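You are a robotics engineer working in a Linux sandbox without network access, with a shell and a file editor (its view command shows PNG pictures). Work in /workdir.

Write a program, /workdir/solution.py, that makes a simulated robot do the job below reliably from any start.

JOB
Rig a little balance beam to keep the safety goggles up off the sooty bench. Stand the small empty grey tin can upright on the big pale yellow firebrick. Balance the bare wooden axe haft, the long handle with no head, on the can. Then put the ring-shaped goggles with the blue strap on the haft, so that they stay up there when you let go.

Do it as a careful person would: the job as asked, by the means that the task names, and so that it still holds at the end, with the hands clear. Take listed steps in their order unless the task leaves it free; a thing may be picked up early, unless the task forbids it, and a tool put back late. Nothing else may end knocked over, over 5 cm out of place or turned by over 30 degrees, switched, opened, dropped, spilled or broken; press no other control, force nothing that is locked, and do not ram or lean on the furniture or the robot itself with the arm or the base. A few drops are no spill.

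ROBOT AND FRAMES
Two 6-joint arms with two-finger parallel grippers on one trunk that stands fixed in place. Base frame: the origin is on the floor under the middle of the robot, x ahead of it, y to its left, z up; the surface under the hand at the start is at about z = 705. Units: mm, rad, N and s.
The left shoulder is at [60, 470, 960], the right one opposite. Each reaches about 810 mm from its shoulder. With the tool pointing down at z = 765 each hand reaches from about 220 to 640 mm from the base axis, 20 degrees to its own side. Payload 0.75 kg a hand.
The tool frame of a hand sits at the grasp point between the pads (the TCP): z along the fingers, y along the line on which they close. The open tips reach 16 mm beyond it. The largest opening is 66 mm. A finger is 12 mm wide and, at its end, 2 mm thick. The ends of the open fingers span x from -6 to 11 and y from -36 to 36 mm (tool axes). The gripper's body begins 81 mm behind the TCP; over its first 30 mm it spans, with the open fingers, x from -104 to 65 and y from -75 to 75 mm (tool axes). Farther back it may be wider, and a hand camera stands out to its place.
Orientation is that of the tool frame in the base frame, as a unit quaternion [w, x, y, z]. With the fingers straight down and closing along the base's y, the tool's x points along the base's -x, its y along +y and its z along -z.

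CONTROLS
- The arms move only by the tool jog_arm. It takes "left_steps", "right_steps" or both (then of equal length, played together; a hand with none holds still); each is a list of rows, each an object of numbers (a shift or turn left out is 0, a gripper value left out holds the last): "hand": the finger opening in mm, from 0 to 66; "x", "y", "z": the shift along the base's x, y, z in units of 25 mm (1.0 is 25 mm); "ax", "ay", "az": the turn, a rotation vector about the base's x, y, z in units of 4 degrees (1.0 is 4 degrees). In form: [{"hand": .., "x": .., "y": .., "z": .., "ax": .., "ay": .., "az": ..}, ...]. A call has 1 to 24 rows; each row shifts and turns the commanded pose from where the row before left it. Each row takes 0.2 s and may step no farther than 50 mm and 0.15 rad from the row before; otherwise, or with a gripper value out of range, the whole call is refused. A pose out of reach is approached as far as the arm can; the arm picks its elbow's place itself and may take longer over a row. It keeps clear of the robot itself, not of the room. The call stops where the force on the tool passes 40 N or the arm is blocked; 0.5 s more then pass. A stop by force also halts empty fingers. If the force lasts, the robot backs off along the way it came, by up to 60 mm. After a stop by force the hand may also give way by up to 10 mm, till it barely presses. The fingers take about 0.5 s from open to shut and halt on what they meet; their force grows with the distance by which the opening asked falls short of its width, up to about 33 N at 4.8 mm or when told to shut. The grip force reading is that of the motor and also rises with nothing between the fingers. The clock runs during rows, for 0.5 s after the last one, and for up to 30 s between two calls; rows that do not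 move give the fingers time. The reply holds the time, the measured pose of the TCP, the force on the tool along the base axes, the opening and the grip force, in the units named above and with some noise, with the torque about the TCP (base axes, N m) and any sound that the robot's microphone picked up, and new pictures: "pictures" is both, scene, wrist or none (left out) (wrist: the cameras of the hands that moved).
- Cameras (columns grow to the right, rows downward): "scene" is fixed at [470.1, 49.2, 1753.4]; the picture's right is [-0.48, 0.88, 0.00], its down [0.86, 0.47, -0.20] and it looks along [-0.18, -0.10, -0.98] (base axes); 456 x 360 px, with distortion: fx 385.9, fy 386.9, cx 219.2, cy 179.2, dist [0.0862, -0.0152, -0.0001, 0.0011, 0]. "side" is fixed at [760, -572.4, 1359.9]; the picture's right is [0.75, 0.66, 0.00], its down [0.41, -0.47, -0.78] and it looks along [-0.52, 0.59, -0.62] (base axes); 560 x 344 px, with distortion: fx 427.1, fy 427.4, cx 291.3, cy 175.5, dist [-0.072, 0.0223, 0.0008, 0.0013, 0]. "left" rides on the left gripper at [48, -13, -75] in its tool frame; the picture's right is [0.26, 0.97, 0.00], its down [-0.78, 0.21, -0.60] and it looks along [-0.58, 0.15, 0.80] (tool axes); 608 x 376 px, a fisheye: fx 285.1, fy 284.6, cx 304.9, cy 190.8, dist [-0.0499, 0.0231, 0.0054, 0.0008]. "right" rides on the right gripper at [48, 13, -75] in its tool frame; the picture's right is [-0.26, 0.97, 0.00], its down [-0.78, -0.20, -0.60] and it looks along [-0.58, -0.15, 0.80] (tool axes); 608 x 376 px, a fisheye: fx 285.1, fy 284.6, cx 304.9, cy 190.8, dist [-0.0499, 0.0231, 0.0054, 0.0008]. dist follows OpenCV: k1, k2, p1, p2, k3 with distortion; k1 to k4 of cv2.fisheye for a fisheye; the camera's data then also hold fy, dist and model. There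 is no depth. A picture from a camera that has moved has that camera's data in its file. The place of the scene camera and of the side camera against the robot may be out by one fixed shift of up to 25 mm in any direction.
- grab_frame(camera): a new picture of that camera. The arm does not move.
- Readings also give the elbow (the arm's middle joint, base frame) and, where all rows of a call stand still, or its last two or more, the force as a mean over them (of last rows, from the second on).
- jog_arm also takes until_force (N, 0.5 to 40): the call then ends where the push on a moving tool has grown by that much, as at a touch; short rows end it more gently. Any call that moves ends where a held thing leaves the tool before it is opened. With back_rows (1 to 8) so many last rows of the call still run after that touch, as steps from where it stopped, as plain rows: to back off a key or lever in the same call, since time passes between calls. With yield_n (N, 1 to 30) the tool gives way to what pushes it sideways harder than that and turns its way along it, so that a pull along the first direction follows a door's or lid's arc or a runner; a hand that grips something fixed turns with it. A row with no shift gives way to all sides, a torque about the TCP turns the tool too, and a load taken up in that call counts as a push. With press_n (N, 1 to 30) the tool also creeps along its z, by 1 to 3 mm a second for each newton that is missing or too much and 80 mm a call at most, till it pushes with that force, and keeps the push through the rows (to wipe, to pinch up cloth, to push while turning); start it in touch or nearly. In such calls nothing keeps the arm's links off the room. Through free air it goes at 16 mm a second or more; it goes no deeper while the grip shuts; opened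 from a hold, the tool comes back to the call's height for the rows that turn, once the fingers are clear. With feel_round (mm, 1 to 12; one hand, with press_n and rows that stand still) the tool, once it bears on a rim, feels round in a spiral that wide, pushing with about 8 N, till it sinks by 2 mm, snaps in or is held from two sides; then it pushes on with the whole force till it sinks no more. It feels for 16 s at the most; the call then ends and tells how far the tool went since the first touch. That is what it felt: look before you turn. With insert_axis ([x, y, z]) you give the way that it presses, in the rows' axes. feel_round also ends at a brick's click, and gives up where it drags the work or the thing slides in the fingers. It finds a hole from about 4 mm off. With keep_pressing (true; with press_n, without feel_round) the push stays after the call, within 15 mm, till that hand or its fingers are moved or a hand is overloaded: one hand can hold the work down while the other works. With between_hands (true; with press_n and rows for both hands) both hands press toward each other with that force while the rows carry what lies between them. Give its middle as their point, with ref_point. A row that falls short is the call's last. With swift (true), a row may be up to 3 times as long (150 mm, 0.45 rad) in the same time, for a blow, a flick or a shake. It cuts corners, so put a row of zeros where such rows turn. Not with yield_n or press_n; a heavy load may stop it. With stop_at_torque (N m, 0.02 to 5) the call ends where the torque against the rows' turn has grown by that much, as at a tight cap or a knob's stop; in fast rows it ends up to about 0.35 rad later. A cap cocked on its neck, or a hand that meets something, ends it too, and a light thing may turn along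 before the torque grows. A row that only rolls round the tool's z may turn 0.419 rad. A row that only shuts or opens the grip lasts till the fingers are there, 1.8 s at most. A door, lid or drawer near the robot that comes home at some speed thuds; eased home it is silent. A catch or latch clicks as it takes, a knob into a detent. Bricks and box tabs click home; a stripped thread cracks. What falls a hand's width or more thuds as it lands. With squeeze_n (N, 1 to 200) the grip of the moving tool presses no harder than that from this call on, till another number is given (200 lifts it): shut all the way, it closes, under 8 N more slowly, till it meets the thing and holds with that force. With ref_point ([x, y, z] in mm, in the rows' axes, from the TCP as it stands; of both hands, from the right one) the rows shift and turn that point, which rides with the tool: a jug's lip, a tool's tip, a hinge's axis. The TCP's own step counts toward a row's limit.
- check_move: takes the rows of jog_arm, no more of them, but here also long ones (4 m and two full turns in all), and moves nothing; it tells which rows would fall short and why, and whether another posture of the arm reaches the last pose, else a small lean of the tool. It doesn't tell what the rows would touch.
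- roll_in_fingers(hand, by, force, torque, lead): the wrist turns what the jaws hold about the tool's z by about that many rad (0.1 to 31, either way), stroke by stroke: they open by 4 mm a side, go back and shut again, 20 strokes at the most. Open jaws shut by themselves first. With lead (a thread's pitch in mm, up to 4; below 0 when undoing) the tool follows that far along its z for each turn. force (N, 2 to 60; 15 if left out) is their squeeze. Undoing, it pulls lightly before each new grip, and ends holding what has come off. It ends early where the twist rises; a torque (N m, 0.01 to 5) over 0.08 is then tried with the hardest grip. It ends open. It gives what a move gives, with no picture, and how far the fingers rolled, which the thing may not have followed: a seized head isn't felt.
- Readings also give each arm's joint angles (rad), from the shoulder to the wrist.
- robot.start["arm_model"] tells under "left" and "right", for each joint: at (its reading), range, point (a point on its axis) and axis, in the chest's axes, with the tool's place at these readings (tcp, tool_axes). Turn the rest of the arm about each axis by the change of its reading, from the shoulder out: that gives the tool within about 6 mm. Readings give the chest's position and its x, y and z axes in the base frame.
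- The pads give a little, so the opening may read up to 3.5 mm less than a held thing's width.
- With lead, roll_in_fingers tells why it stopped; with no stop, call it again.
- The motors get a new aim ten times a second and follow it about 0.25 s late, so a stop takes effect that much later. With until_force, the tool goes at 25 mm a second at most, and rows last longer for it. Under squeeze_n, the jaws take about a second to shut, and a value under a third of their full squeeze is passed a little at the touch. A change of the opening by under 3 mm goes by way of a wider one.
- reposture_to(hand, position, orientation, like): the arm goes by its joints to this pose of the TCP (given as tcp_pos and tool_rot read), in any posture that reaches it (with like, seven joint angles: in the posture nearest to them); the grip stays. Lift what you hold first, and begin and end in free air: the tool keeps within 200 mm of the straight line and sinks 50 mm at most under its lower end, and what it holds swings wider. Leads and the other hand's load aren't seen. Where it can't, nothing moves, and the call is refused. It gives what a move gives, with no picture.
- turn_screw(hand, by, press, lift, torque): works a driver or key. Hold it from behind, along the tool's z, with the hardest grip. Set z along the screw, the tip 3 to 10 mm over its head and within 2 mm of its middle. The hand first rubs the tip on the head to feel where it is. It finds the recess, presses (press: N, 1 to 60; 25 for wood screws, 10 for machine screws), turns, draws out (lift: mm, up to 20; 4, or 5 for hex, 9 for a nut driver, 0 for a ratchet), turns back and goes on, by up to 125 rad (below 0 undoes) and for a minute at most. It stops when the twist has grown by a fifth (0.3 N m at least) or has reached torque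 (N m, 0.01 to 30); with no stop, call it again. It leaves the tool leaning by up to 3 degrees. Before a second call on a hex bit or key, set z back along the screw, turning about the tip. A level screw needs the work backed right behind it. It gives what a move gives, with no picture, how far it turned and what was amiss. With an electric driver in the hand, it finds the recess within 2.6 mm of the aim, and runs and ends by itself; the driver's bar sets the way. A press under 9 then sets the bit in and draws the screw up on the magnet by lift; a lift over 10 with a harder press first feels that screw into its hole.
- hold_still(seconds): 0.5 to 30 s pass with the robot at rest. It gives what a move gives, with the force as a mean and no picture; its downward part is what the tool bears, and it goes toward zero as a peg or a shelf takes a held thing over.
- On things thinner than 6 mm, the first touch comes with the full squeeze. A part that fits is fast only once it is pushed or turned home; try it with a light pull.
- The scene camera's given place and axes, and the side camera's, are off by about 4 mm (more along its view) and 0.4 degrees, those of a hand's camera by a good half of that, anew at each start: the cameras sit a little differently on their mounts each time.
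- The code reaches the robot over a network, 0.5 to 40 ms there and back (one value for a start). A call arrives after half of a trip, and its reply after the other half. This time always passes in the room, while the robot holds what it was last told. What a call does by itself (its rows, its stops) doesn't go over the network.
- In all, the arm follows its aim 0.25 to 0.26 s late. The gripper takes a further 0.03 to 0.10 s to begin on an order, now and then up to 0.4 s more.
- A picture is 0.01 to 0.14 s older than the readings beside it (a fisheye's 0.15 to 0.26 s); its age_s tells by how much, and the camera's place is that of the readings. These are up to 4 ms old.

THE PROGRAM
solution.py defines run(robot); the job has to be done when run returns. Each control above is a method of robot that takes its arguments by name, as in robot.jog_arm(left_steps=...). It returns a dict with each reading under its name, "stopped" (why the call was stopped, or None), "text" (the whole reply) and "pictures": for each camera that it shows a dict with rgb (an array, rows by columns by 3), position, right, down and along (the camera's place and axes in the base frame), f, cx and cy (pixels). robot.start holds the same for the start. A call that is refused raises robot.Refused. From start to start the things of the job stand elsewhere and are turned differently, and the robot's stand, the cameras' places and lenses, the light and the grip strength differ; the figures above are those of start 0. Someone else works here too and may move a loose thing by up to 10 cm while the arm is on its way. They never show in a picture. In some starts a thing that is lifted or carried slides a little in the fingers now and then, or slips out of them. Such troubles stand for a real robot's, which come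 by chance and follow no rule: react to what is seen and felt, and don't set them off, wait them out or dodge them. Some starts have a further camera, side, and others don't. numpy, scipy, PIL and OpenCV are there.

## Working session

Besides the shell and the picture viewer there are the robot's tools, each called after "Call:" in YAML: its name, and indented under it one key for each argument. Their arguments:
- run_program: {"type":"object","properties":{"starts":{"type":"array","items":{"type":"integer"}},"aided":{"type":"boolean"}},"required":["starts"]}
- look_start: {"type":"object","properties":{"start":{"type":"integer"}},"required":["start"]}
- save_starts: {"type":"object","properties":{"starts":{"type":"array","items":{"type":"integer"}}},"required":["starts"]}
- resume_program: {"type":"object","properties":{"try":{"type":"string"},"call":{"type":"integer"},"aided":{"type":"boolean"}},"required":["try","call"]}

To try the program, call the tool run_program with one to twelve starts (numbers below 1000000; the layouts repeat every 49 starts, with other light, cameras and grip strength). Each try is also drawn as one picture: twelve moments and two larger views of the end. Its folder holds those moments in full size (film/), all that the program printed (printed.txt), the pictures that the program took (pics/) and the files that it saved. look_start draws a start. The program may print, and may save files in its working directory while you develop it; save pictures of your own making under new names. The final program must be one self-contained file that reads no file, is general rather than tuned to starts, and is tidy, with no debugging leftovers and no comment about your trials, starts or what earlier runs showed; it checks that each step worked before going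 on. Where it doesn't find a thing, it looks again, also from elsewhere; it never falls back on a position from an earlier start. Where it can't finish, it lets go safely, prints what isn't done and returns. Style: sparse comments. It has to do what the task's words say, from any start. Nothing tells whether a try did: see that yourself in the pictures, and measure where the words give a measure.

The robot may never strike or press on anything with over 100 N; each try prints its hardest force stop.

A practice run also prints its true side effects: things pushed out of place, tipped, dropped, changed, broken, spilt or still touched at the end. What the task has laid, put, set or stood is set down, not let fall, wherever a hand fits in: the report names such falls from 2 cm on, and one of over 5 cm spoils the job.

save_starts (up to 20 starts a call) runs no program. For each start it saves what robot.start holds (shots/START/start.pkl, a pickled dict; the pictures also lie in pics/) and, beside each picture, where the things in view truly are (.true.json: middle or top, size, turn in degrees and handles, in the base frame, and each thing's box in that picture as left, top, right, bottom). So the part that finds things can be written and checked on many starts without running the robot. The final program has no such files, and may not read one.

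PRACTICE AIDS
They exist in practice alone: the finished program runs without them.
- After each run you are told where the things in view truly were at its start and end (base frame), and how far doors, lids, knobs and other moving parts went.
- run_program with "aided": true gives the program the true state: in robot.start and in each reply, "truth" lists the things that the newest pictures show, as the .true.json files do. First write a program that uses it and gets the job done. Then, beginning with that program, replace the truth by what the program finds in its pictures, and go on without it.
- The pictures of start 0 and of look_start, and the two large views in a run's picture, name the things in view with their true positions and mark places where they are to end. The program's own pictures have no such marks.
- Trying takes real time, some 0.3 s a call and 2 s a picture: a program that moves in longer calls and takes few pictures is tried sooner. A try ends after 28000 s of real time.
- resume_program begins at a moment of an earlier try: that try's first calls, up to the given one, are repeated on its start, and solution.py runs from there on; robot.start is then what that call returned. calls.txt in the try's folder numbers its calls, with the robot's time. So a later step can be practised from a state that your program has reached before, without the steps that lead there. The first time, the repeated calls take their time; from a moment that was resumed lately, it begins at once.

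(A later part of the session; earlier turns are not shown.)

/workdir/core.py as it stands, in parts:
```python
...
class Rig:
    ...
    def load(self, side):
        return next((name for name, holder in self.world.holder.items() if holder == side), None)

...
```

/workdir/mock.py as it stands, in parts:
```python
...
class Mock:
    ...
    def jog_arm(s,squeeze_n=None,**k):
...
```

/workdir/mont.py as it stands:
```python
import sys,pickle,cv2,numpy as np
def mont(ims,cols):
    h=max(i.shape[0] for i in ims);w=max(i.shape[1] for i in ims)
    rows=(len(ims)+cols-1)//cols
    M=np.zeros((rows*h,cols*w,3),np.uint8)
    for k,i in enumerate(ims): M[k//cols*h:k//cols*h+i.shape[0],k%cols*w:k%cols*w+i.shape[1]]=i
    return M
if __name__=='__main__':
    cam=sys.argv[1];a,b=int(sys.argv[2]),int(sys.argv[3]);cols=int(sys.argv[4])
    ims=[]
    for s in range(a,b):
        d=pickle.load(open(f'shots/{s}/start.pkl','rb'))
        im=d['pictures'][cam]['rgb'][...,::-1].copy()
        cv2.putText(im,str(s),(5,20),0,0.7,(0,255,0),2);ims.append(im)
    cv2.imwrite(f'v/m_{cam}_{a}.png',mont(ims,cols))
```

```bash
cd /workdir; python - <<'E'
import pickle
L=pickle.load(open('runs/028_start43/log.pkl','rb'))
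for i in list(range(126,150)):
    n,k,o=L[i]
    T={t['name'].split()[-1]:t for t in o.get('truth') or []}
    print(i,n,k.get('camera'),round(o['time'],1),[(m,T[m]['centre'],T[m]['tilt'],T[m]['yaw']) for m in('can','haft','goggles') if m in T],o.get('left_tcp_pos'),o.get('left_grip_width'), o.get('sound'))
E
cat ov.py; ls runs/028_start43/ov | sed -n 60,100p | tr '\n' ' '
```

```text
126 jog_arm None 155.1 [('can', [513.0, 43.0, 829.0], 0, 108.0), ('haft', [513.0, 43.0, 899.0], 5, -75.0), ('goggles', [384.0, 308.0, 769.0], 1, -151.0)] [353.6, 341.2, 793.5] 43.9 None
import sys,glob,cv2
from mont import mont
d=sorted(glob.glob(f'runs/*{sys.argv[1]}'))[-1];fs=sorted(glob.glob(d+'/ov/*.jpg'))
a,b=int(sys.argv[2]),int(sys.argv[3]);cams=sys.argv[4].split(',') if len(sys.argv)>4 else None
fs=[f for f in fs if a<=int(f.split('/')[-1][:3])<=b and (not cams or f.split('_')[-1][:-4] in cams)]
print(d,len(fs));cv2.imwrite('v/a.png',mont([cv2.imread(f) for f in fs[:12]],3 if len(fs)>4 else 2))
140_side.jpg 147_right.jpg 148_left.jpg 167_scene.jpg 168_side.jpg 169_left.jpg 170_right.jpg 179_scene.jpg 180_side.jpg 181_left.jpg 182_right.jpg 183_scene.jpg 184_side.jpg 185_left.jpg 186_right.jpg 187_scene.jpg 188_side.jpg 189_left.jpg 190_right.jpg 191_scene.jpg 192_side.jpg 193_left.jpg 194_right.jpg 203_scene.jpg 204_side.jpg 205_left.jpg 206_right.jpg 207_scene.jpg 208_side.jpg 209_left.jpg 210_right.jpg 211_scene.jpg 212_side.jpg 213_left.jpg 214_right.jpg 215_scene.jpg 216_side.jpg 217_left.jpg 218_right.jpg 227_scene.jpg 228_side.jpg Traceback (most recent call last):
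  File "<stdin>", line 6, in <module>
KeyError: 'time'
```

```bash
cd /workdir; python - <<'E'
import pickle
L=pickle.load(open('runs/028_start43/log.pkl','rb'))
for i in list(range(126,150)):
    n,k,o=L[i]
    T={t['name'].split()[-1]:t for t in o.get('truth') or []}
    print(i,n[:3],k.get('camera',''),o.get('time',''),[(m[0],[int(v) for v in T[m]['centre']],T[m]['tilt'],T[m]['yaw']) for m in('can','haft','goggles') if m in T],o.get('left_tcp_pos',''),o.get('left_grip_width',''))
E
python ov.py 028_start43 127 148
```

```text
126 jog  155.1 [('c', [513, 43, 829], 0, 108.0), ('h', [513, 43, 899], 5, -75.0), ('g', [384, 308, 769], 1, -151.0)] [353.6, 341.2, 793.5] 43.9
127 gra left  [('c', [513, 43, 829], 0, 108.0), ('h', [513, 43, 899], 5, -75.0), ('g', [384, 308, 769], 1, -151.0)]  
128 gra scene  [('c', [513, 43, 829], 0, 108.0), ('h', [513, 43, 899], 5, -75.0), ('g', [384, 308, 769], 1, -151.0)]  
129 gra side  [('c', [513, 43, 829], 0, 108.0), ('h', [513, 43, 899], 5, -75.0), ('g', [384, 308, 769], 1, -151.0)]  
130 jog  163.3 [('c', [513, 43, 829], 0, 108.0), ('h', [517, 24, 899], 5, -78.0), ('g', [417, 295, 960], 11, -151.0)] [391.1, 332.5, 1015.4] 44.6
131 jog  168.0 [('c', [514, 42, 830], 1, 108.0), ('h', [518, 20, 901], 8, -79.0), ('g', [525, 22, 940], 3, -163.0)] [502.0, 68.8, 986.6] 44.0
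132 gra left  [('c', [514, 42, 830], 1, 108.0), ('h', [518, 20, 901], 8, -79.0), ('g', [525, 22, 940], 3, -163.0)]  
133 gra scene  [('c', [514, 42, 830], 1, 108.0), ('h', [518, 20, 901], 7, -79.0), ('g', [525, 22, 940], 3, -163.0)]  
134 gra side  [('c', [514, 42, 830], 1, 108.0), ('h', [518, 20, 901], 7, -79.0), ('g', [525, 22, 939], 4, -163.0)]  
135 jog  174.1 [('c', [514, 42, 830], 1, 108.0), ('h', [518, 20, 901], 7, -79.0), ('g', [525, 22, 939], 4, -163.0)] [501.7, 69.0, 985.4] 43.8
136 jog  178.6 [('c', [514, 42, 830], 1, 108.0), ('h', [518, 20, 900], 7, -79.0), ('g', [525, 22, 939], 4, -163.0)] [501.7, 69.0, 984.9] 43.8
137 gra right  [('c', [514, 42, 830], 1, 108.0), ('h', [518, 20, 900], 7, -79.0), ('g', [525, 22, 939], 4, -163.0)]  
138 gra left  [('c', [514, 42, 830], 1, 108.0), ('h', [518, 20, 900], 7, -79.0), ('g', [525, 22, 939], 4, -163.0)]  
139 gra scene  [('c', [514, 42, 830], 1, 108.0), ('h', [518, 20, 900], 7, -79.0), ('g', [525, 22, 939], 4, -163.0)]  
140 gra side  [('c', [514, 42, 830], 1, 108.0), ('h', [518, 20, 900], 7, -79.0), ('g', [525, 22, 939], 4, -163.0)]  
141 jog  187.2 [('c', [514, 43, 829], 0, 108.0), ('h', [518, 23, 899], 5, -79.0), ('g', [522, 16, 954], 10, -168.0)] [504.3, 71.0, 989.6] 43.5
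142 jog  188.1 [('c', [514, 43, 829], 0, 108.0), ('h', [518, 23, 899], 5, -79.0), ('g', [519, 15, 959], 11, -168.0)] [501.1, 69.5, 993.2] 43.5
143 jog  189.3 [('c', [514, 43, 829], 0, 108.0), ('h', [518, 23, 899], 5, -79.0), ('g', [521, 16, 959], 11, -168.0)] [502.3, 70.9, 993.1] 43.5
144 jog  190.2 [('c', [514, 43, 829], 0, 108.0), ('h', [518, 23, 899], 5, -79.0), ('g', [522, 15, 959], 11, -167.0)] [503.2, 70.0, 993.6] 43.5
145 jog  191.1 [('c', [514, 43, 829], 0, 108.0), ('h', [518, 23, 899], 5, -79.0), ('g', [521, 13, 960], 12, -167.0)] [502.5, 67.5, 993.9] 43.5
146 jog  192.0 [('c', [514, 43, 829], 0, 108.0), ('h', [518, 23, 899], 5, -79.0), ('g', [519, 16, 953], 11, -167.0)] [501.1, 70.3, 987.6] 43.5
147 gra right  [('c', [514, 43, 829], 0, 108.0), ('h', [518, 23, 899], 5, -79.0), ('g', [519, 16, 953], 11, -167.0)]  
148 gra left  [('c', [514, 43, 829], 0, 108.0), ('h', [518, 23, 899], 5, -79.0), ('g', [519, 16, 953], 11, -167.0)]  
149 jog  203.2 [('c', [514, 43, 829], 0, 108.0), ('h', [518, 23, 899], 5, -79.0), ('g', [426, 264, 1026], 4, -155.0)] [401.2, 310.5, 1074.4] 43.5
runs/028_start43 12
```

View /workdir/v/a.png

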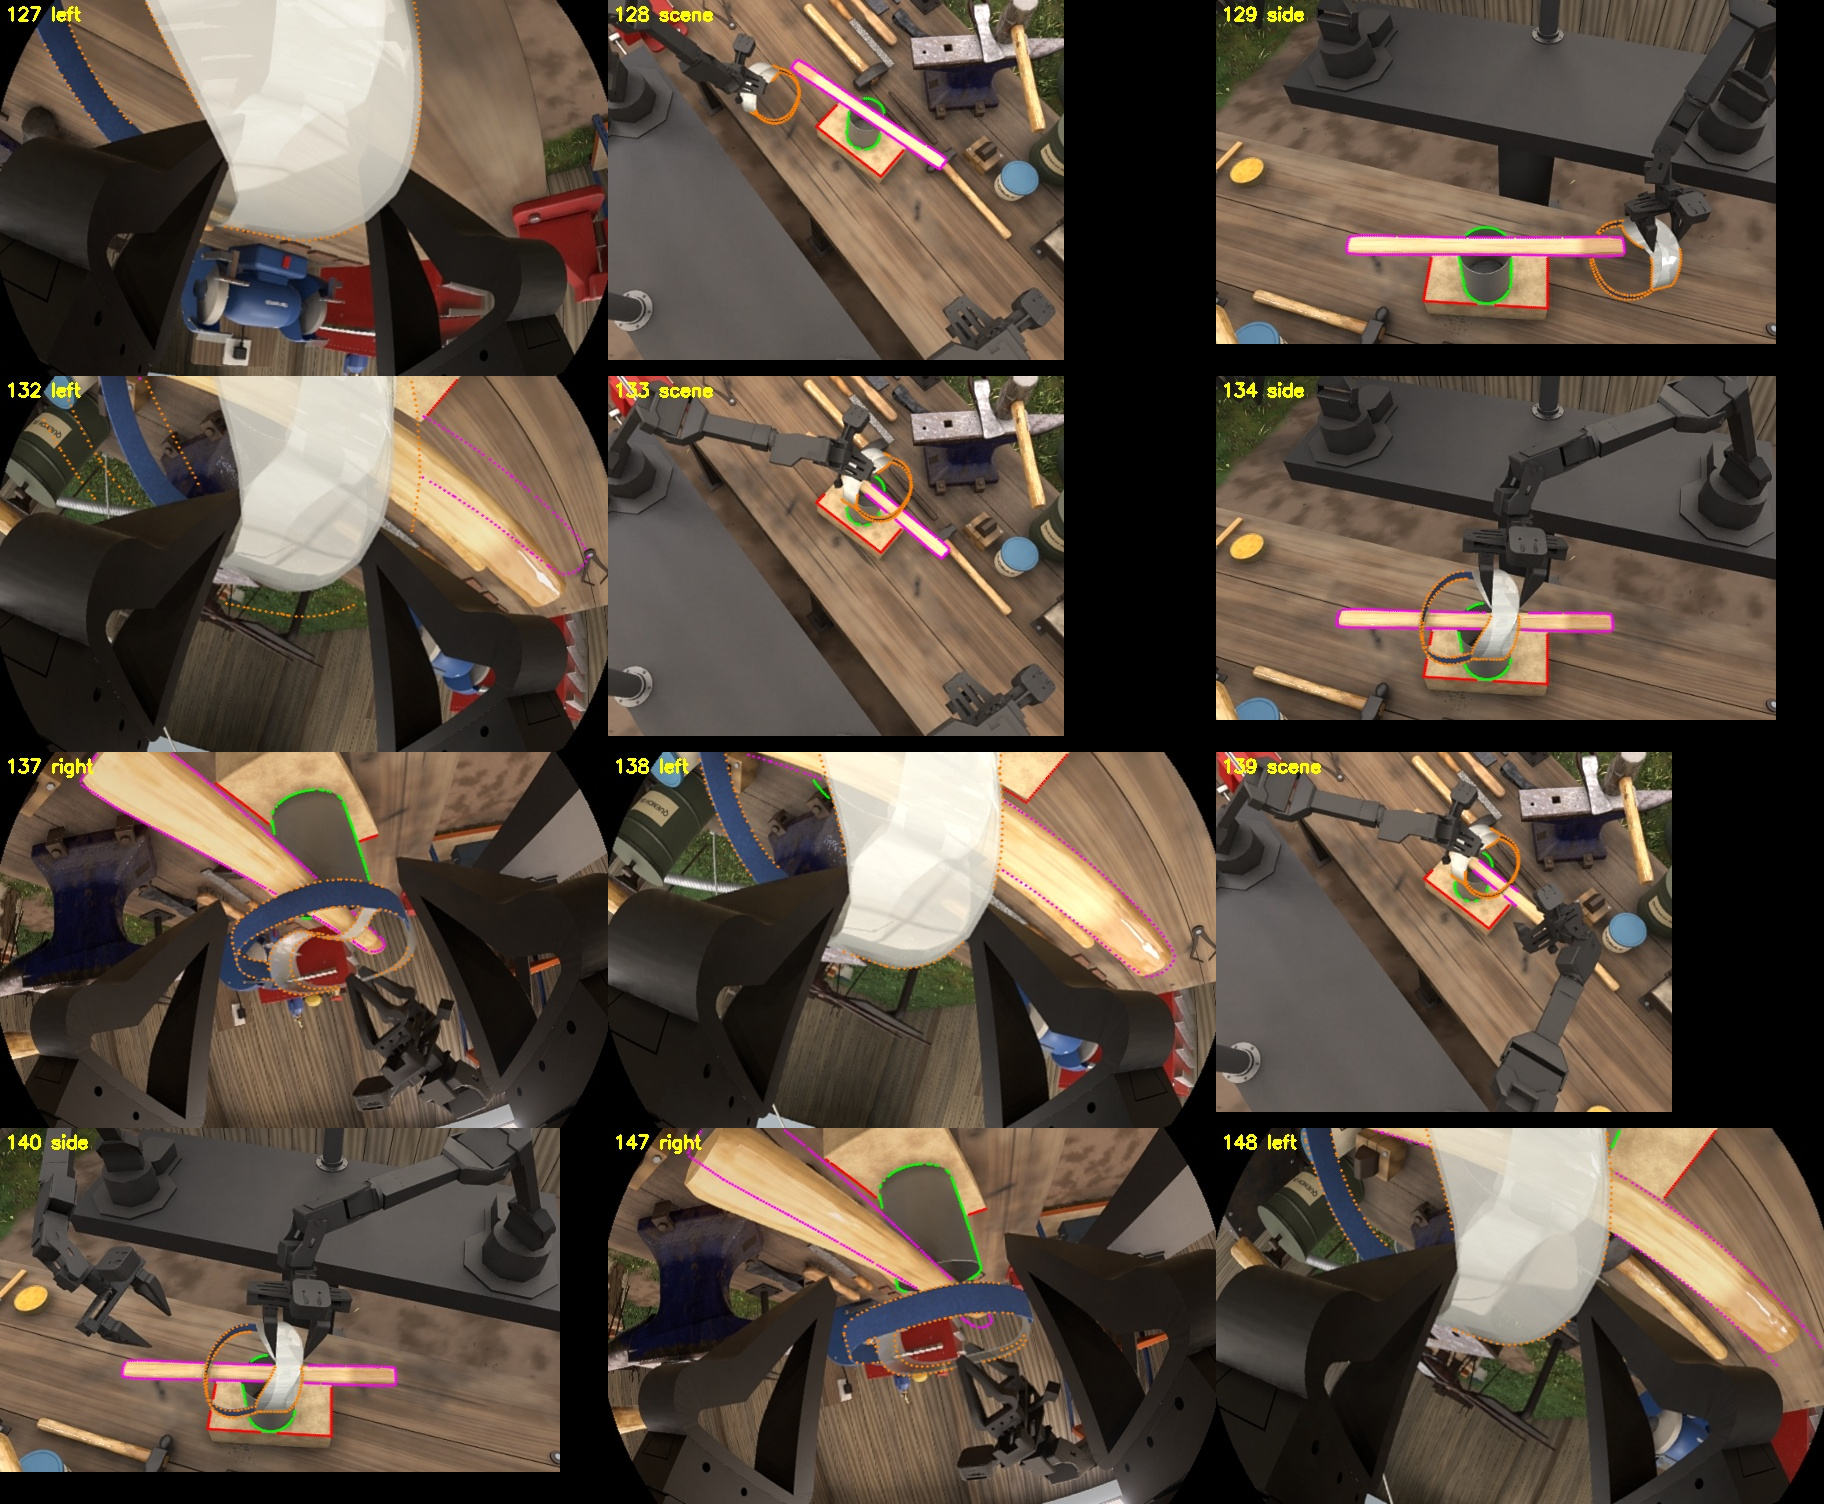

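```bash
cd /workdir; cat rp2.py; python - <<'E'
import pickle,numpy as np
np.set_printoptions(suppress=True,precision=0,linewidth=200)
L=pickle.load(open('runs/028_start43/log.pkl','rb'))
p=np.array(L[126][2]['left_tcp_pos'])
for i in (130,131):
    for r in L[i][1]['left_steps']:
        p=p+25*np.array([r.get(k,0) for k in 'xyz']);print(i,p,4*np.array([r.get(k,0) for k in ('ax','ay','az')]))
    print(L[i][2]['text'][:900])
E
```

```text
"""replay a run up to a call and pickle the job"""
import sys,pickle,importlib.util
import dev
spec=importlib.util.spec_from_file_location('core',sys.argv[2]);C=importlib.util.module_from_spec(spec);sys.modules['core']=C;spec.loader.exec_module(C)
d=sys.argv[1];R=dev.Replay(d+'/log.pkl');stops=[int(x) for x in sys.argv[3:]];Js=[]
ini=C.Job.__init__
def ini2(J,r): ini(J,r);Js.append(J)
C.Job.__init__=ini2
class Cut:
    start=R.start;Refused=R.Refused
    def __getattr__(s,n):
        if R.i in stops:
            J=Js[0];r=J.robot;J.robot=None;pickle.dump(J,open(f'snap/{d.split("/")[-1]}_{R.i}.job','wb'));J.robot=r;print('saved',R.i)
            if R.i==max(stops): raise SystemExit
        return getattr(R,n)
C.run(Cut())
130 [355. 353. 793.] [-0. -0.  0.]
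130 [355. 375. 792.] [ 0.  0. -0.]
130 [355. 386. 792.] [ 0.  0. -0.]
130 [357. 387. 799.] [ 0. -0.  0.]
130 [361. 385. 813.] [-0. -1.  0.]
130 [361. 386. 831.] [ 0. -0.  0.]
130 [362. 387. 848.] [ 0. -0.  0.]
130 [362. 389. 866.] [ 0. -0.  0.]
130 [362. 390. 883.] [ 0. -0.  0.]
130 [362. 391. 901.] [ 0. -0.  0.]
130 [362. 392. 918.] [ 0. -0.  0.]
130 [362. 393. 936.] [ 0. -0.  0.]
130 [361. 395. 953.] [ 0. -0.  0.]
130 [361. 396. 970.] [ 0. -0.  0.]
130 [361. 397. 988.] [ 0. -0.  0.]
130 [ 360.  398. 1005.] [ 0. -0.  0.]
130 [ 360.  398. 1017.] [ 0. -0.  0.]
130 [ 360.  399. 1022.] [ 0. -0.  0.]
130 [ 362.  394. 1016.] [ 1.  1. -0.]
130 [ 365.  390. 1010.] [ 1.  1. -0.]
130 [ 370.  379. 1011.] [-0. -0. -1.]
130 [ 377.  363. 1011.] [-0. -0. -1.]
130 [ 383.  347. 1010.] [-1. -0. -1.]
130 [ 389.  331. 1010.] [-1. -0. -1.]
time: 163.3
left_tcp_pos: [391.1, 332.5, 1015.4]
left_tool_rot: [0.283, -0.188, 0.939, 0.058]
left_contact_force: [-8.6, 8.9, -6.1]
left_moment: [-0.09, -0.2, -0.18]
left_grip_width: 44.6
left_grasp_force: 23.7
left_joint angles: [0.667, -0.183, 0.0, 2.039, -0.586, 1.058, 1.297]
left_elbow: [62.9, 468.0, 1263.4]
right_tcp_pos: [297.2, -477.8, 1109.8]
right_tool_rot: [0.013, 0.059, 0.998, 0.017]
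right_contact_force: [1.4, 1.1, 0.5]
right_moment: [0.01, 0.03, 0.03]
right_grip_width: 42.2
right_grasp_force: 0.0
right_joint angles: [-0.061, -0.405, 0.0, 1.808, 0.035, 1.714, 0.061]
right_elbow: [-3.0, -465.0, 1257.5]
left joints allow a turn about the tool's z of: [4.363, -1.745]
chest position: [-0.1, 0.0, 960.2]
chest axes: [[1.0, 0.0, 0.0], [0.0, 1.0, 0.0], [0.0, 0.0, 1.0]]
131 [ 395.  315. 1010.] [-0. -0. -1.]
131 [ 402.  300. 1010.] [-0. -0. -1.]
131 [ 408.  285. 1009.] [-0.  0. -0.]
131 [ 414.  270. 1009.] [-0. -0. -1.]
131 [ 421.  254. 1009.] [-0. -0. -1.]
131 [ 427.  239. 1009.] [-0. -0. -1.]
131 [ 434.  223. 1009.] [-0. -0. -1.]
131 [ 440.  208. 1009.] [-0. -0. -1.]
131 [ 447.  192. 1009.] [-0. -0. -1.]
131 [ 453.  177. 1009.] [-0. -0. -1.]
131 [ 460.  161. 1009.] [-0. -0. -1.]
131 [ 466.  146. 1009.] [-0. -0. -1.]
131 [ 473.  131. 1009.] [-0. -0. -1.]
131 [ 480.  115. 1009.] [-0. -0. -1.]
131 [ 486.  100. 1009.] [-0. -0. -1.]
131 [ 493.   85. 1009.] [-0. -0. -1.]
131 [ 497.   75. 1009.] [-0. -0. -0.]
131 [ 499.   70. 1009.] [-0. -0. -0.]
131 [499.  71. 995.] [ 0. -0. -0.]
131 [499.  71. 979.] [ 0.  0. -0.]
131 [499.  71. 979.] [0 0 0]
time: 168.0
left_tcp_pos: [502.0, 68.8, 986.6]
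left_tool_rot: [0.297, -0.118, 0.947, -0.033]
left_contact_force: [5.2, -8.8, 7.9]
left_moment: [-0.12, 0.19, 0.15]
left_grip_width: 44.0
left_grasp_force: 22.0
left_joint angles: [0.887, 0.607, 0.0, 1.033, -0.511, 1.147, 1.265]
left_elbow: [198.4, 299.4, 1170.8]
right_tcp_pos: [297.2, -477.8, 1109.8]
right_tool_rot: [0.013, 0.059, 0.998, 0.017]
right_contact_force: [0.0, -0.1, 0.1]
right_moment: [-0.01, 0.0, -0.03]
right_grip_width: 42.2
right_grasp_force: 0.1
right_joint angles: [-0.061, -0.405, 0.0, 1.808, 0.035, 1.714, 0.061]
right_elbow: [-1.1, -464.3, 1260.0]
left joints allow a turn about the tool's z of: [4.189, -1.745]
chest position: [-0.1, 0.0, 960.2]
chest axes: [[1.0, 0.0, 0.0], [0.0, 1.0, 0.0], [0.0, 0.0, 1.0]]
```

```bash
cd /workdir; sed -n 125,135p runs/028_start43/calls.txt | cut -c1-140; cat > solution.py <<'E'
import pickle
def run(robot):
    L=pickle.load(open('/workdir/runs/028_start43/log.pkl','rb'))
    rows=L[130][1]['left_steps']
    for i in range(0,24,3):
        o=robot.jog_arm(left_steps=rows[i:i+3],pictures='both')
        T={t['name'].split()[-1]:t for t in o.get('truth') or []}
        print(i,o['time'],[(m[0],[int(v) for v in T[m]['centre']],T[m]['tilt'],T[m]['yaw']) for m in('haft','goggles') if m in T],o['left_tcp_pos'],o['left_grip_width'])
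E
grep -h -B1 -A1 'REFIT' runs/01[2-9]*/out.txt runs/028*/out.txt | grep -A1 -E 'REFIT (goggles left|goggles right|haft left|haft right|can right|can left)' | grep -E '\*' | cut -c1-160 | head -40
```

```text
125 152.6 s grab_frame
126 155.1 s jog_arm
127 155.1 s grab_frame
128 155.8 s grab_frame
129 156.3 s grab_frame
130 163.3 s jog_arm
131 168.0 s jog_arm
132 168.0 s grab_frame
133 170.5 s grab_frame
134 171.5 s grab_frame
135 174.1 s jog_arm
149   left  b8:0.62 c0:0.00 h78:0.97 g106:0.72   b[-1 -3 -1] c[-2 -3  0]t0/0 h[ -1 -11   1]t1/5 g*[ 0 -3  2]t7/8
 27   right b0:0.00 c72:0.83 h0:0.00 g0:0.00   b[2 1 0] c*[1 1 0]t1/1 h[3 2 0]t0/5 g[3 1 0]t0/1
184   left  b0:0.00 c0:0.00 h60:0.74 g71:0.97   b[ 3 -2 -1] c[ 2 -2  1]t0/0 h[-4 -3  2]t1/5 g*[ 2 -2 -2]t8/9
189   left  b0:0.00 c0:0.00 h64:0.79 g73:0.94   b[ 3 -2 -1] c[ 2 -2  1]t0/0 h[ -5 -12   2]t1/5 g*[ 2 -3 -2]t8/9
194   left  b0:0.00 c0:0.00 h70:0.86 g73:0.91   b[ 3 -2 -1] c[ 2 -2  1]t0/0 h[-2 -6  2]t1/5 g*[ 2 -2 -1]t8/9
292   left  b0:0.00 c0:0.00 h70:0.86 g75:0.96   b[ 3 -2 -1] c[ 3 -2  1]t0/0 h[ 5 -3  3]t3/5 g*[ 3 -3  1]t8/9
346   left  b0:0.00 c0:0.00 h68:0.94 g76:0.99   b[ 3 -2 -1] c[ 3 -2  1]t0/0 h[ 1 -4  4]t4/5 g*[ 3 -3  1]t8/9
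 83   left  b0:0.00 c0:0.00 h69:0.90 g44:0.65   b[ 7 -6  0] c[ 7 -6  0]t1/0 h*[ 8 -4  1]t0/5 g[-1 -2  0]t0/1
128   right b0:0.00 c71:0.84 h0:0.00 g15:1.00   b[ 1 -4  0] c*[ 1 -4  1]t8/8 h[ 2 -3  2]t2/5 g[ 2 -3  0]t0/1
369   left  b0:0.00 c23:0.99 h82:0.94 g112:0.99   b[-2 -1 -1] c[-2 -1  0]t0/0 h[-3 -1  1]t0/2 g*[-4 -3 -1]t6/5
134   right b53:0.98 c65:0.96 h90:0.82 g159:0.67   b[-1 -2  0] c[0 0 0]t0/0 h[-4 -9  2]t1/5 g*[-2 -1  1]t12/13
157   left  b36:1.00 c0:0.00 h88:0.88 g116:0.93   b[-1 -2  0] c[-1  0  1]t0/0 h[-3 -5  2]t1/5 g*[-3 -2  1]t17/18
 84   left  b0:0.00 c0:0.00 h76:1.00 g60:0.73   b[ 1  0 -1] c[2 1 1]t0/0 h*[4 1 0]t1/5 g[3 6 0]t0/1
176   left  b0:0.00 c0:0.00 h0:0.00 g66:0.98   b[ 2 -2 -1] c[ 2 -2  1]t1/0 h[ 0 -1  1]t0/5 g*[ 1 -4  0]t2/0
 48   right b0:0.00 c63:0.95 h0:0.00 g0:0.00   b[-6 -7  0] c*[-7 -5  0]t5/4 h[-4 -5  1]t1/5 g[-4 -6  0]t0/1
 56   right b0:0.00 c68:0.86 h0:0.00 g24:0.00   b[-6 -7  0] c*[-1 -5 -3]t3/6 h[-4 -5  1]t1/5 g[-4 -6  0]t0/1
276   left  b25:1.00 c97:0.50 h54:0.93 g0:0.00   b[ 8 -7 -1] c*[ 6 -3 -3]t2/5 h[13 43  3]t26/5 g[11 -5 -1]t1/0
 42   right b17:0.64 c78:0.81 h0:0.00 g0:0.00   b[4 6 0] c*[3 5 0]t9/10 h[4 4 0]t0/5 g[3 6 0]t0/1
222   left  b0:0.00 c0:0.00 h78:0.77 g56:0.58   b[ 3 -3 -1] c[ 3 -3  0]t0/0 h[ 6 10  2]t1/5 g*[ 6 -4 -1]t9/10
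188   left  b0:0.00 c0:0.00 h71:0.78 g58:0.84   b[7 2 0] c[7 2 0]t0/0 h[ 2 -4  2]t1/5 g*[7 1 1]t10/11
 38   right b5:0.80 c72:0.68 h0:0.00 g25:0.34   b[ 3 -4  0] c*[ 2 -4 -8]t4/5 h[ 2 -3  0]t0/5 g[ 3 -3  0]t0/1
 56   right b0:0.00 c103:0.70 h14:0.57 g0:0.00   b[0 0 0] c*[ 1 -1  4]t7/7 h[ 0 -1  0]t0/5 g[0 0 0]t0/1
 44   right b0:0.00 c70:0.87 h0:0.00 g0:0.00   b[1 0 0] c*[ 1  0 -2]t6/6 h[1 1 0]t0/5 g[2 0 0]t0/1
 56   left  b12:1.00 c77:0.80 h7:1.00 g0:0.00   b[9 1 0] c*[11 -1 -7]t12/13 h[9 2 0]t0/5 g[9 1 0]t0/1
 43   right b0:0.00 c68:0.75 h11:0.73 g0:0.00   b[1 0 0] c*[ 2 -1 -1]t6/6 h[0 0 0]t0/5 g[1 0 0]t0/1
147   left  b0:0.00 c0:0.00 h47:0.78 g87:0.78   b[0 1 0] c[1 1 1]t0/0 h[ -4 -10   2]t1/5 g*[0 0 1]t10/11
306   left  b6:1.00 c0:0.00 h78:0.80 g119:0.83   b[ 2  0 -1] c[1 1 0]t0/0 h[7 8 1]t1/5 g*[1 0 0]t10/10
158   right b11:0.82 c77:0.76 h68:1.00 g149:0.83   b[-3 -5 -1] c[-3 -5  0]t0/0 h*[1 1 3]t8/11 g[-3 -3  0]t0/1
164   left  b0:0.00 c0:0.00 h0:0.00 g52:0.98   b[ 2 -1 -1] c[ 2 -1  0]t0/0 h[ 1 -2  2]t0/5 g*[ 3 -2  2]t12/11
138   left  b29:0.67 c9:0.00 h97:0.48 g110:0.96   b[ 1 -1 -1] c[ 2  0 -1]t0/1 h[1 0 1]t4/7 g*[  4   1 -10]t3/4
148   left  b30:1.00 c10:0.55 h106:0.72 g108:0.89   b[ 1 -1 -1] c[ 1 -1  0]t0/0 h[-8 48  2]t4/5 g*[ 2 -1  0]t10/11
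174   left  b0:0.00 c4:0.32 h108:0.88 g129:0.84   b[-5 -4 -1] c[-5 -5  0]t0/0 h[  3 -11   1]t0/5 g*[-2 -6 -1]t10/11
180   left  b0:0.00 c4:0.37 h109:0.90 g131:0.85   b[-3 -4 -1] c[-3 -4  0]t0/0 h[  4 -11   1]t0/5 g*[-2 -4  0]t10/11
```

Call:
resume_program:
  try: "028_start43"
  call: 129
  aided: true

```text
start 43: the program ran to its end; ended at 167 s after 8 calls; force stops 0; side effects: goggles is still touched; picture: runs/029_start43/film.png
truly, at the start (base frame, mm): tin water can middle [493.0, -215.0, 765.0], turned 55.0 degrees; yellow firebrick middle [505.0, 41.0, 737.0], turned 102.0 degrees; hickory axe haft middle [318.0, -112.0, 716.0], turned -91.0 degrees; safety goggles middle [387.0, 310.0, 742.0], turned -149.0 degrees; ball-pein hammer middle [650.0, -267.0, 717.0], turned 90.0 degrees; centre punch middle [635.0, 50.0, 711.0], turned 0.0 degrees; round hot punch middle [680.0, 15.0, 714.0], turned 0.0 degrees; bottom fuller middle [750.0, -200.0, 749.0], turned -90.0 degrees; lid middle [755.0, -310.0, 781.0], turned -90.0 degrees
truly, at the end (base frame, mm): tin water can middle [513.0, 43.0, 829.0], turned 108.0 degrees; yellow firebrick middle [505.0, 41.0, 737.0], turned 102.0 degrees; hickory axe haft middle [513.0, 44.0, 899.0], turned -75.0 degrees; safety goggles middle [418.0, 294.0, 959.0], turned -151.0 degrees; cross-pein hammer middle [665.0, 340.0, 721.0], turned -90.0 degrees; outside callipers middle [428.0, 668.0, 709.0], turned 90.0 degrees; beeswax tin middle [380.0, -620.0, 716.0], turned -90.0 degrees; calliper leg middle [450.0, 636.0, 707.0], turned to 0.0 degrees (shut 0.0, open 60.0)
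truly, parts that move: vice jaw slides from 0 (shut) to 80 (open) mm: 0 at the start, 0 to 0 on the way, 0 at the end; calliper leg turns from 0 (shut) to 60 (open) degrees: 0 at the start, 0 to 0 on the way, 0 at the end; forge door turns from 0 (shut) to 100 (open) degrees: 0 at the start, 0 to 0 on the way, 0 at the end; vice screw bar turns from 0 (shut) to 200 (open) degrees: 0 at the start, 0 to 0 on the way, 0 at the end
0 158.0 [('h', [513, 44, 899], 5, -75.0), ('g', [385, 351, 770], 1, -151.0)] [354.9, 384.4, 793.4] 43.9
3 159.1 [('h', [513, 44, 899], 5, -75.0), ('g', [388, 351, 803], 1, -151.0)] [359.6, 385.8, 828.2] 43.5
6 161.0 [('h', [513, 44, 899], 5, -75.0), ('g', [390, 360, 826], 12, -148.0)] [360.2, 388.9, 882.5] 44.0
9 162.1 [('h', [513, 44, 899], 5, -75.0), ('g', [389, 360, 878], 10, -149.0)] [360.5, 392.8, 933.9] 43.8
12 163.3 [('h', [513, 44, 899], 5, -75.0), ('g', [390, 360, 928], 10, -148.0)] [361.5, 395.9, 985.6] 43.8
15 164.4 [('h', [513, 44, 899], 5, -75.0), ('g', [391, 361, 961], 10, -148.0)] [362.3, 398.2, 1019.0] 43.8
18 165.6 [('h', [513, 44, 899], 5, -75.0), ('g', [399, 344, 959], 11, -149.0)] [371.5, 381.1, 1017.7] 43.8
21 166.7 [('h', [513, 44, 899], 5, -75.0), ('g', [418, 294, 959], 9, -151.0)] [390.8, 331.9, 1015.8] 43.8
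```

```bash
cd /workdir; export OMP_NUM_THREADS=1 OPENBLAS_NUM_THREADS=1; cat resumer.py; cat dropper.py; time python rp2.py runs/028_start43 runs/core_028.py 131 146 170; ls runs/029_start43/pics | head -30; grep -n -E 'slipped|REFIT' runs/01[2-9]*/out.txt | grep -c slipped
```

```text
import sys; sys.path.insert(0,'/workdir')
import traceback,numpy as np
import core, dev
class Stop(BaseException): pass
def make(what,until=None):
  def run(robot):
    sys.stdout=open('out.txt','w');robot=dev.Logger(robot);dev.instrument(core,robot)
    ini,step=core.Job.__init__,core.Job.do_step
    def ini2(J,r):
        ini(J,r);J.fixed_cameras=['scene','side'];J.handled.add(what)
        if what!='can':
            for c in('scene','side'): J.picture(c)
            for n,h in(('brick',32),('can',60),('haft',11))[:core.THINGS.index(what)]:
                t=robot.truth[n];J.world.put(n,core.level(np.array(t['centre'])-[0,0,h],t['yaw']*core.DEG),core.spread([2,2,.3],[.15,.15,1]));J.placed.add(n)
    def step2(J,name):
        if name==until: raise Stop
        return step(J,name)
    core.Job.__init__,core.Job.do_step=ini2,step2
    try: core.run(robot)
    except Stop: pass
    except Exception: print(traceback.format_exc())
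    finally:
        robot.save();sys.stdout.close();sys.stdout=sys.__stdout__;print(''.join(l for l in open('out.txt') if l.startswith(('Not','Trace','Trouble','PLAN','STOP','MOUTH')))[-900:])
  return run
import sys; sys.path.insert(0,'/workdir')
import traceback,numpy as np
import core, dev
class Stop(BaseException): pass
def make(choose,halt=True,count=4,span=(0.15,0.9)):
  def run(robot):
    sys.stdout=open('out.txt','w')
    robot=dev.Logger(robot);dev.instrument(core,robot)
    seed=int(abs(robot.start['left_tcp_pos'][0])*10+abs(robot.start['right_tcp_pos'][1])*1000);rng=np.random.default_rng(seed)
    what=choose(rng);st=dict(left=count,armed=False)
    carry,jog=core.Job.carry,core.Rig.jog
    def carry2(J,name,side,choice):
        st['armed']=name==what and st['left']>0
        try: return carry(J,name,side,choice)
        finally: st['armed']=False
    def jog2(J,side,rows,**k):
        if st['armed'] and len(rows)>10:
            st['armed']=False;st['left']-=1;j=max(1,int(len(rows)*rng.uniform(*span))-2);w=min(66,J.arms[side].width+12)
            rows=rows[:j]+[dict(r,hand=w) for r in rows[j:j+2]]
            for i in range(0,len(rows),24): r=robot.jog_arm(**{side+'_steps':rows[i:i+24]})
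            p=r[side+'_tcp_pos'];robot.hold_still(seconds=3);robot.grab_frame(camera='scene');robot.grab_frame(camera='side')
            T=robot.truth;print('DROP',len(robot.log)-1,what,np.int32(p),*[f"{n[0]}{np.int32(T[n]['centre'])}t{T[n]['tilt']}" for n in core.THINGS[1:] if n==what or T[n]['centre'][2]>800 or T[n]['tilt']>20])
            bad=any(T[n]['tilt']>45 and n!='haft' or T[n]['centre'][2]<700 for n in core.THINGS[1:])
            if halt and bad: robot.jog_arm(**{side+'_steps':[{'hand':0},{}]});raise Stop
            return jog(J,side,[{'hand':0},{},{}])
        return jog(J,side,rows,**k)
    core.Job.carry,core.Rig.jog=carry2,jog2
    if halt:
        step=core.Job.do_step
        def step2(J,name):
            if not st['left'] or core.THINGS.index(name)>core.THINGS.index(what): raise Stop
            return step(J,name)
        core.Job.do_step=step2
    try: core.run(robot)
    except Stop: pass
    except Exception: print(traceback.format_exc())
    finally:
        robot.save();sys.stdout.close();sys.stdout=sys.__stdout__;print(''.join(l for l in open('out.txt') if l.startswith(('Not','DROP','Trace')) or l.startswith('Trouble') and 'slipped' not in l)[-700:])
  return run
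saved 131
saved 146
Trouble: haft out of place
Trouble: left arm held up
saved 170
151_side.json
151_side.png
152_left.json
152_left.png
152_scene.json
152_scene.png
153_left.json
153_left.png
153_scene.json
153_scene.png
154_left.json
154_left.png
154_scene.json
154_scene.png
155_left.json
155_left.png
155_scene.json
155_scene.png
156_left.json
156_left.png
156_scene.json
156_scene.png
157_left.json
157_left.png
157_scene.json
157_scene.png
158_left.json
158_left.png
158_scene.json
158_scene.png
10
real	0m53.365s
user	0m51.267s
sys	0m1.803s
```

```bash
cd /workdir; cat > t30.py <<'E'
import pickle,glob,sys,re,numpy as np
from scipy.spatial.transform import Rotation as Ro
np.set_printoptions(suppress=True,precision=0,linewidth=200)
for d in sorted(glob.glob('runs/0*_start*')):
    if not re.match(sys.argv[1],d[5:]): continue
    try: L=pickle.load(open(d+'/log.pkl','rb'));txt=open(d+'/out.txt').read()
    except Exception: continue
    ev=[(int(m[1]),m[2],m[3].split()) for m in re.finditer(r'^ *(\d+) == (grasp|let_go|ease_grip|loosen_grip|survey|set_down|seat_goggles|carry)(.*)$',txt,re.M)]
    for j,(n,k,a) in enumerate(ev):
        if k!='grasp': continue
        end=next((m for m,k2,_ in ev[j+1:] if k2 in('let_go','ease_grip','loosen_grip','survey','grasp')),len(L)-1)
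        name,side=a[:2];last=None;t0=None
        for i in range(n+1,end+1):
            o=L[i][2]
            if L[i][0]!='jog_arm': continue
            T={t['name'].split()[-1]:t for t in o.get('truth') or []}
            if name not in T: continue
            w,x,y,z=o[side+'_tool_rot'];R=Ro.from_quat([x,y,z,w]).as_matrix();p=np.array(o[side+'_tcp_pos'])
            rel=R.T@(np.array(T[name]['centre'])-p);t0=t0 or o['time']
            if last is not None and (np.linalg.norm(rel-last[0])>11):
                print(d[5:],name,'call',i,f"t {last[2]-t0:.0f}-{o['time']-t0:.0f}",'z',int(last[3]),int(p[2]),'d',rel-last[0],'tilt',last[1],T[name]['tilt'],'w',o[side+'_grip_width'])
            last=rel,T[name]['tilt'],o['time'],p[2]
E
python t30.py '01[3-9]|028'
```

```text
017_start3 can call 53 t 2-10 z 846 923 d [-8. -1. 10.] tilt 4 10 w 3.7
017_start3 goggles call 144 t 2-11 z 783 1011 d [ 0. -2. 12.] tilt 1 6 w 43.4
017_start47 can call 42 t 0-2 z 835 855 d [-9.  1. 13.] tilt 2 11 w 3.9
017_start47 can call 46 t 2-10 z 855 918 d [-14.   2.  -5.] tilt 11 3 w 4.0
017_start47 haft call 92 t 21-26 z 988 979 d [-8. -9. -1.] tilt 5 5 w 28.5
017_start47 haft call 93 t 26-31 z 979 977 d [-12.   7.   3.] tilt 5 7 w 28.5
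017_start47 haft call 229 t 20-22 z 917 935 d [10.  8. 16.] tilt 16 18 w 28.5
017_start47 haft call 230 t 22-24 z 935 914 d [-11.  -8. -17.] tilt 18 10 w 28.2
017_start47 haft call 235 t 30-35 z 915 896 d [-20.   3. -19.] tilt 6 53 w 14.8
017_start47 haft call 242 t 44-52 z 920 771 d [11. -9. -5.] tilt 62 91 w 13.9
017_start47 can call 279 t 4-12 z 836 905 d [-8. -7. -5.] tilt 5 3 w 6.1
017_start7 haft call 167 t 4-11 z 751 930 d [-11.   5.  -1.] tilt 5 4 w 28.7
018_start11 haft call 89 t 2-9 z 748 924 d [-11.   3.   1.] tilt 5 5 w 28.3
018_start16 goggles call 139 t 2-10 z 797 1013 d [-0. 10.  5.] tilt 1 4 w 45.3
018_start17 haft call 82 t 2-6 z 747 881 d [ 69.  -9. 137.] tilt 4 5 w 0.0
018_start18 goggles call 145 t 9-14 z 1011 997 d [ -1.   4. -10.] tilt 3 13 w 46.7
018_start43 goggles call 136 t 2-9 z 795 1012 d [12. -7. -2.] tilt 2 3 w 43.4
018_start43 goggles call 210 t 72-75 z 965 962 d [11. -1.  2.] tilt 10 14 w 56.4
019_start25 can call 55 t 3-9 z 837 914 d [-9. 12.  9.] tilt 6 13 w 3.8
019_start25 haft call 97 t 2-6 z 739 909 d [ 82. -30. 168.] tilt 5 5 w 0.1
019_start25 haft call 133 t 2-9 z 741 948 d [ 87. -74. 203.] tilt 5 5 w 0.0
019_start26 goggles call 147 t 15-21 z 1007 997 d [ 4. -8. -8.] tilt 8 10 w 42.4
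019_start30 goggles call 129 t 2-10 z 783 997 d [-12.  -3.   2.] tilt 0 3 w 43.8
019_start30 goggles call 130 t 10-15 z 997 960 d [ 4. -8. 16.] tilt 3 11 w 42.7
019_start47 haft call 91 t 22-27 z 980 977 d [-13.   6.   3.] tilt 6 8 w 28.5
019_start47 haft call 185 t 2-9 z 747 941 d [-11.   4.  -1.] tilt 7 6 w 28.6
019_start47 goggles call 233 t 10-15 z 1012 993 d [ -0. -10. -17.] tilt 3 7 w 45.2
019_start9 haft call 122 t 3-7 z 746 827 d [70.  5. 75.] tilt 4 5 w 0.2
019_start9 haft call 123 t 7-9 z 827 852 d [10. -4. 27.] tilt 5 5 w 0.2
019_start9 haft call 124 t 9-10 z 852 885 d [24.  3. 22.] tilt 5 5 w 0.2
019_start9 haft call 159 t 2-8 z 747 892 d [115.  14. 120.] tilt 5 5 w 0.2
028_start16 goggles call 140 t 11-16 z 1017 969 d [-7. -7. -7.] tilt 4 7 w 44.6
028_start41 haft call 150 t 17-22 z 984 940 d [10.  3.  6.] tilt 6 6 w 28.9
028_start43 can call 44 t 2-9 z 840 899 d [-12.   4.  13.] tilt 2 8 w 4.1
028_start43 goggles call 130 t 2-11 z 793 1015 d [24. -2. 23.] tilt 1 11 w 44.6
028_start43 goggles call 150 t 51-56 z 1074 811 d [-15.  10.   2.] tilt 4 7 w 43.5
028_start46 can call 48 t 2-9 z 837 912 d [  4. -13.   3.] tilt 2 2 w 6.1
028_start46 haft call 85 t 3-11 z 744 937 d [12.  1.  1.] tilt 4 5 w 28.5
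028_start46 goggles call 130 t 12-17 z 1006 1002 d [ 2. -1. 12.] tilt 2 8 w 44.1
028_start47 can call 47 t 2-11 z 854 993 d [-13.  -3.   1.] tilt 5 3 w 3.9
028_start47 haft call 93 t 26-32 z 979 977 d [-12.   6.   3.] tilt 6 8 w 28.4
028_start47 haft call 190 t 3-10 z 750 938 d [-11.   4.  -0.] tilt 7 7 w 28.5
028_start47 goggles call 239 t 12-18 z 1014 994 d [ -0. -11. -17.] tilt 2 7 w 45.7
028_start48 can call 56 t 2-10 z 841 922 d [13. -2. -3.] tilt 1 1 w 5.2
028_start48 haft call 98 t 2-8 z 753 837 d [ 42.   8. 103.] tilt 5 5 w 0.0
028_start48 haft call 99 t 8-10 z 837 872 d [11. -4. 34.] tilt 5 5 w 0.0
028_start48 haft call 100 t 10-11 z 872 894 d [10.  0. 20.] tilt 5 5 w 0.0
028_start50 haft call 95 t 0-4 z 724 754 d [16.  1. 26.] tilt 5 5 w 0.0
028_start50 haft call 96 t 4-6 z 754 796 d [12.  3. 41.] tilt 5 5 w 0.0
028_start50 haft call 97 t 6-8 z 796 896 d [50.  5. 86.] tilt 5 5 w 0.0
028_start50 haft call 124 t 0-4 z 725 755 d [16. -2. 26.] tilt 5 5 w 0.0
028_start50 haft call 125 t 4-6 z 755 796 d [13.  5. 40.] tilt 5 5 w 0.0
028_start50 haft call 126 t 6-8 z 796 897 d [50.  1. 88.] tilt 5 5 w 0.0
028_start50 goggles call 225 t 11-16 z 1013 999 d [-3. -7. -8.] tilt 4 10 w 45.6
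028_start51 can call 43 t 2-10 z 838 911 d [11. -2. -0.] tilt 5 2 w 3.8
```

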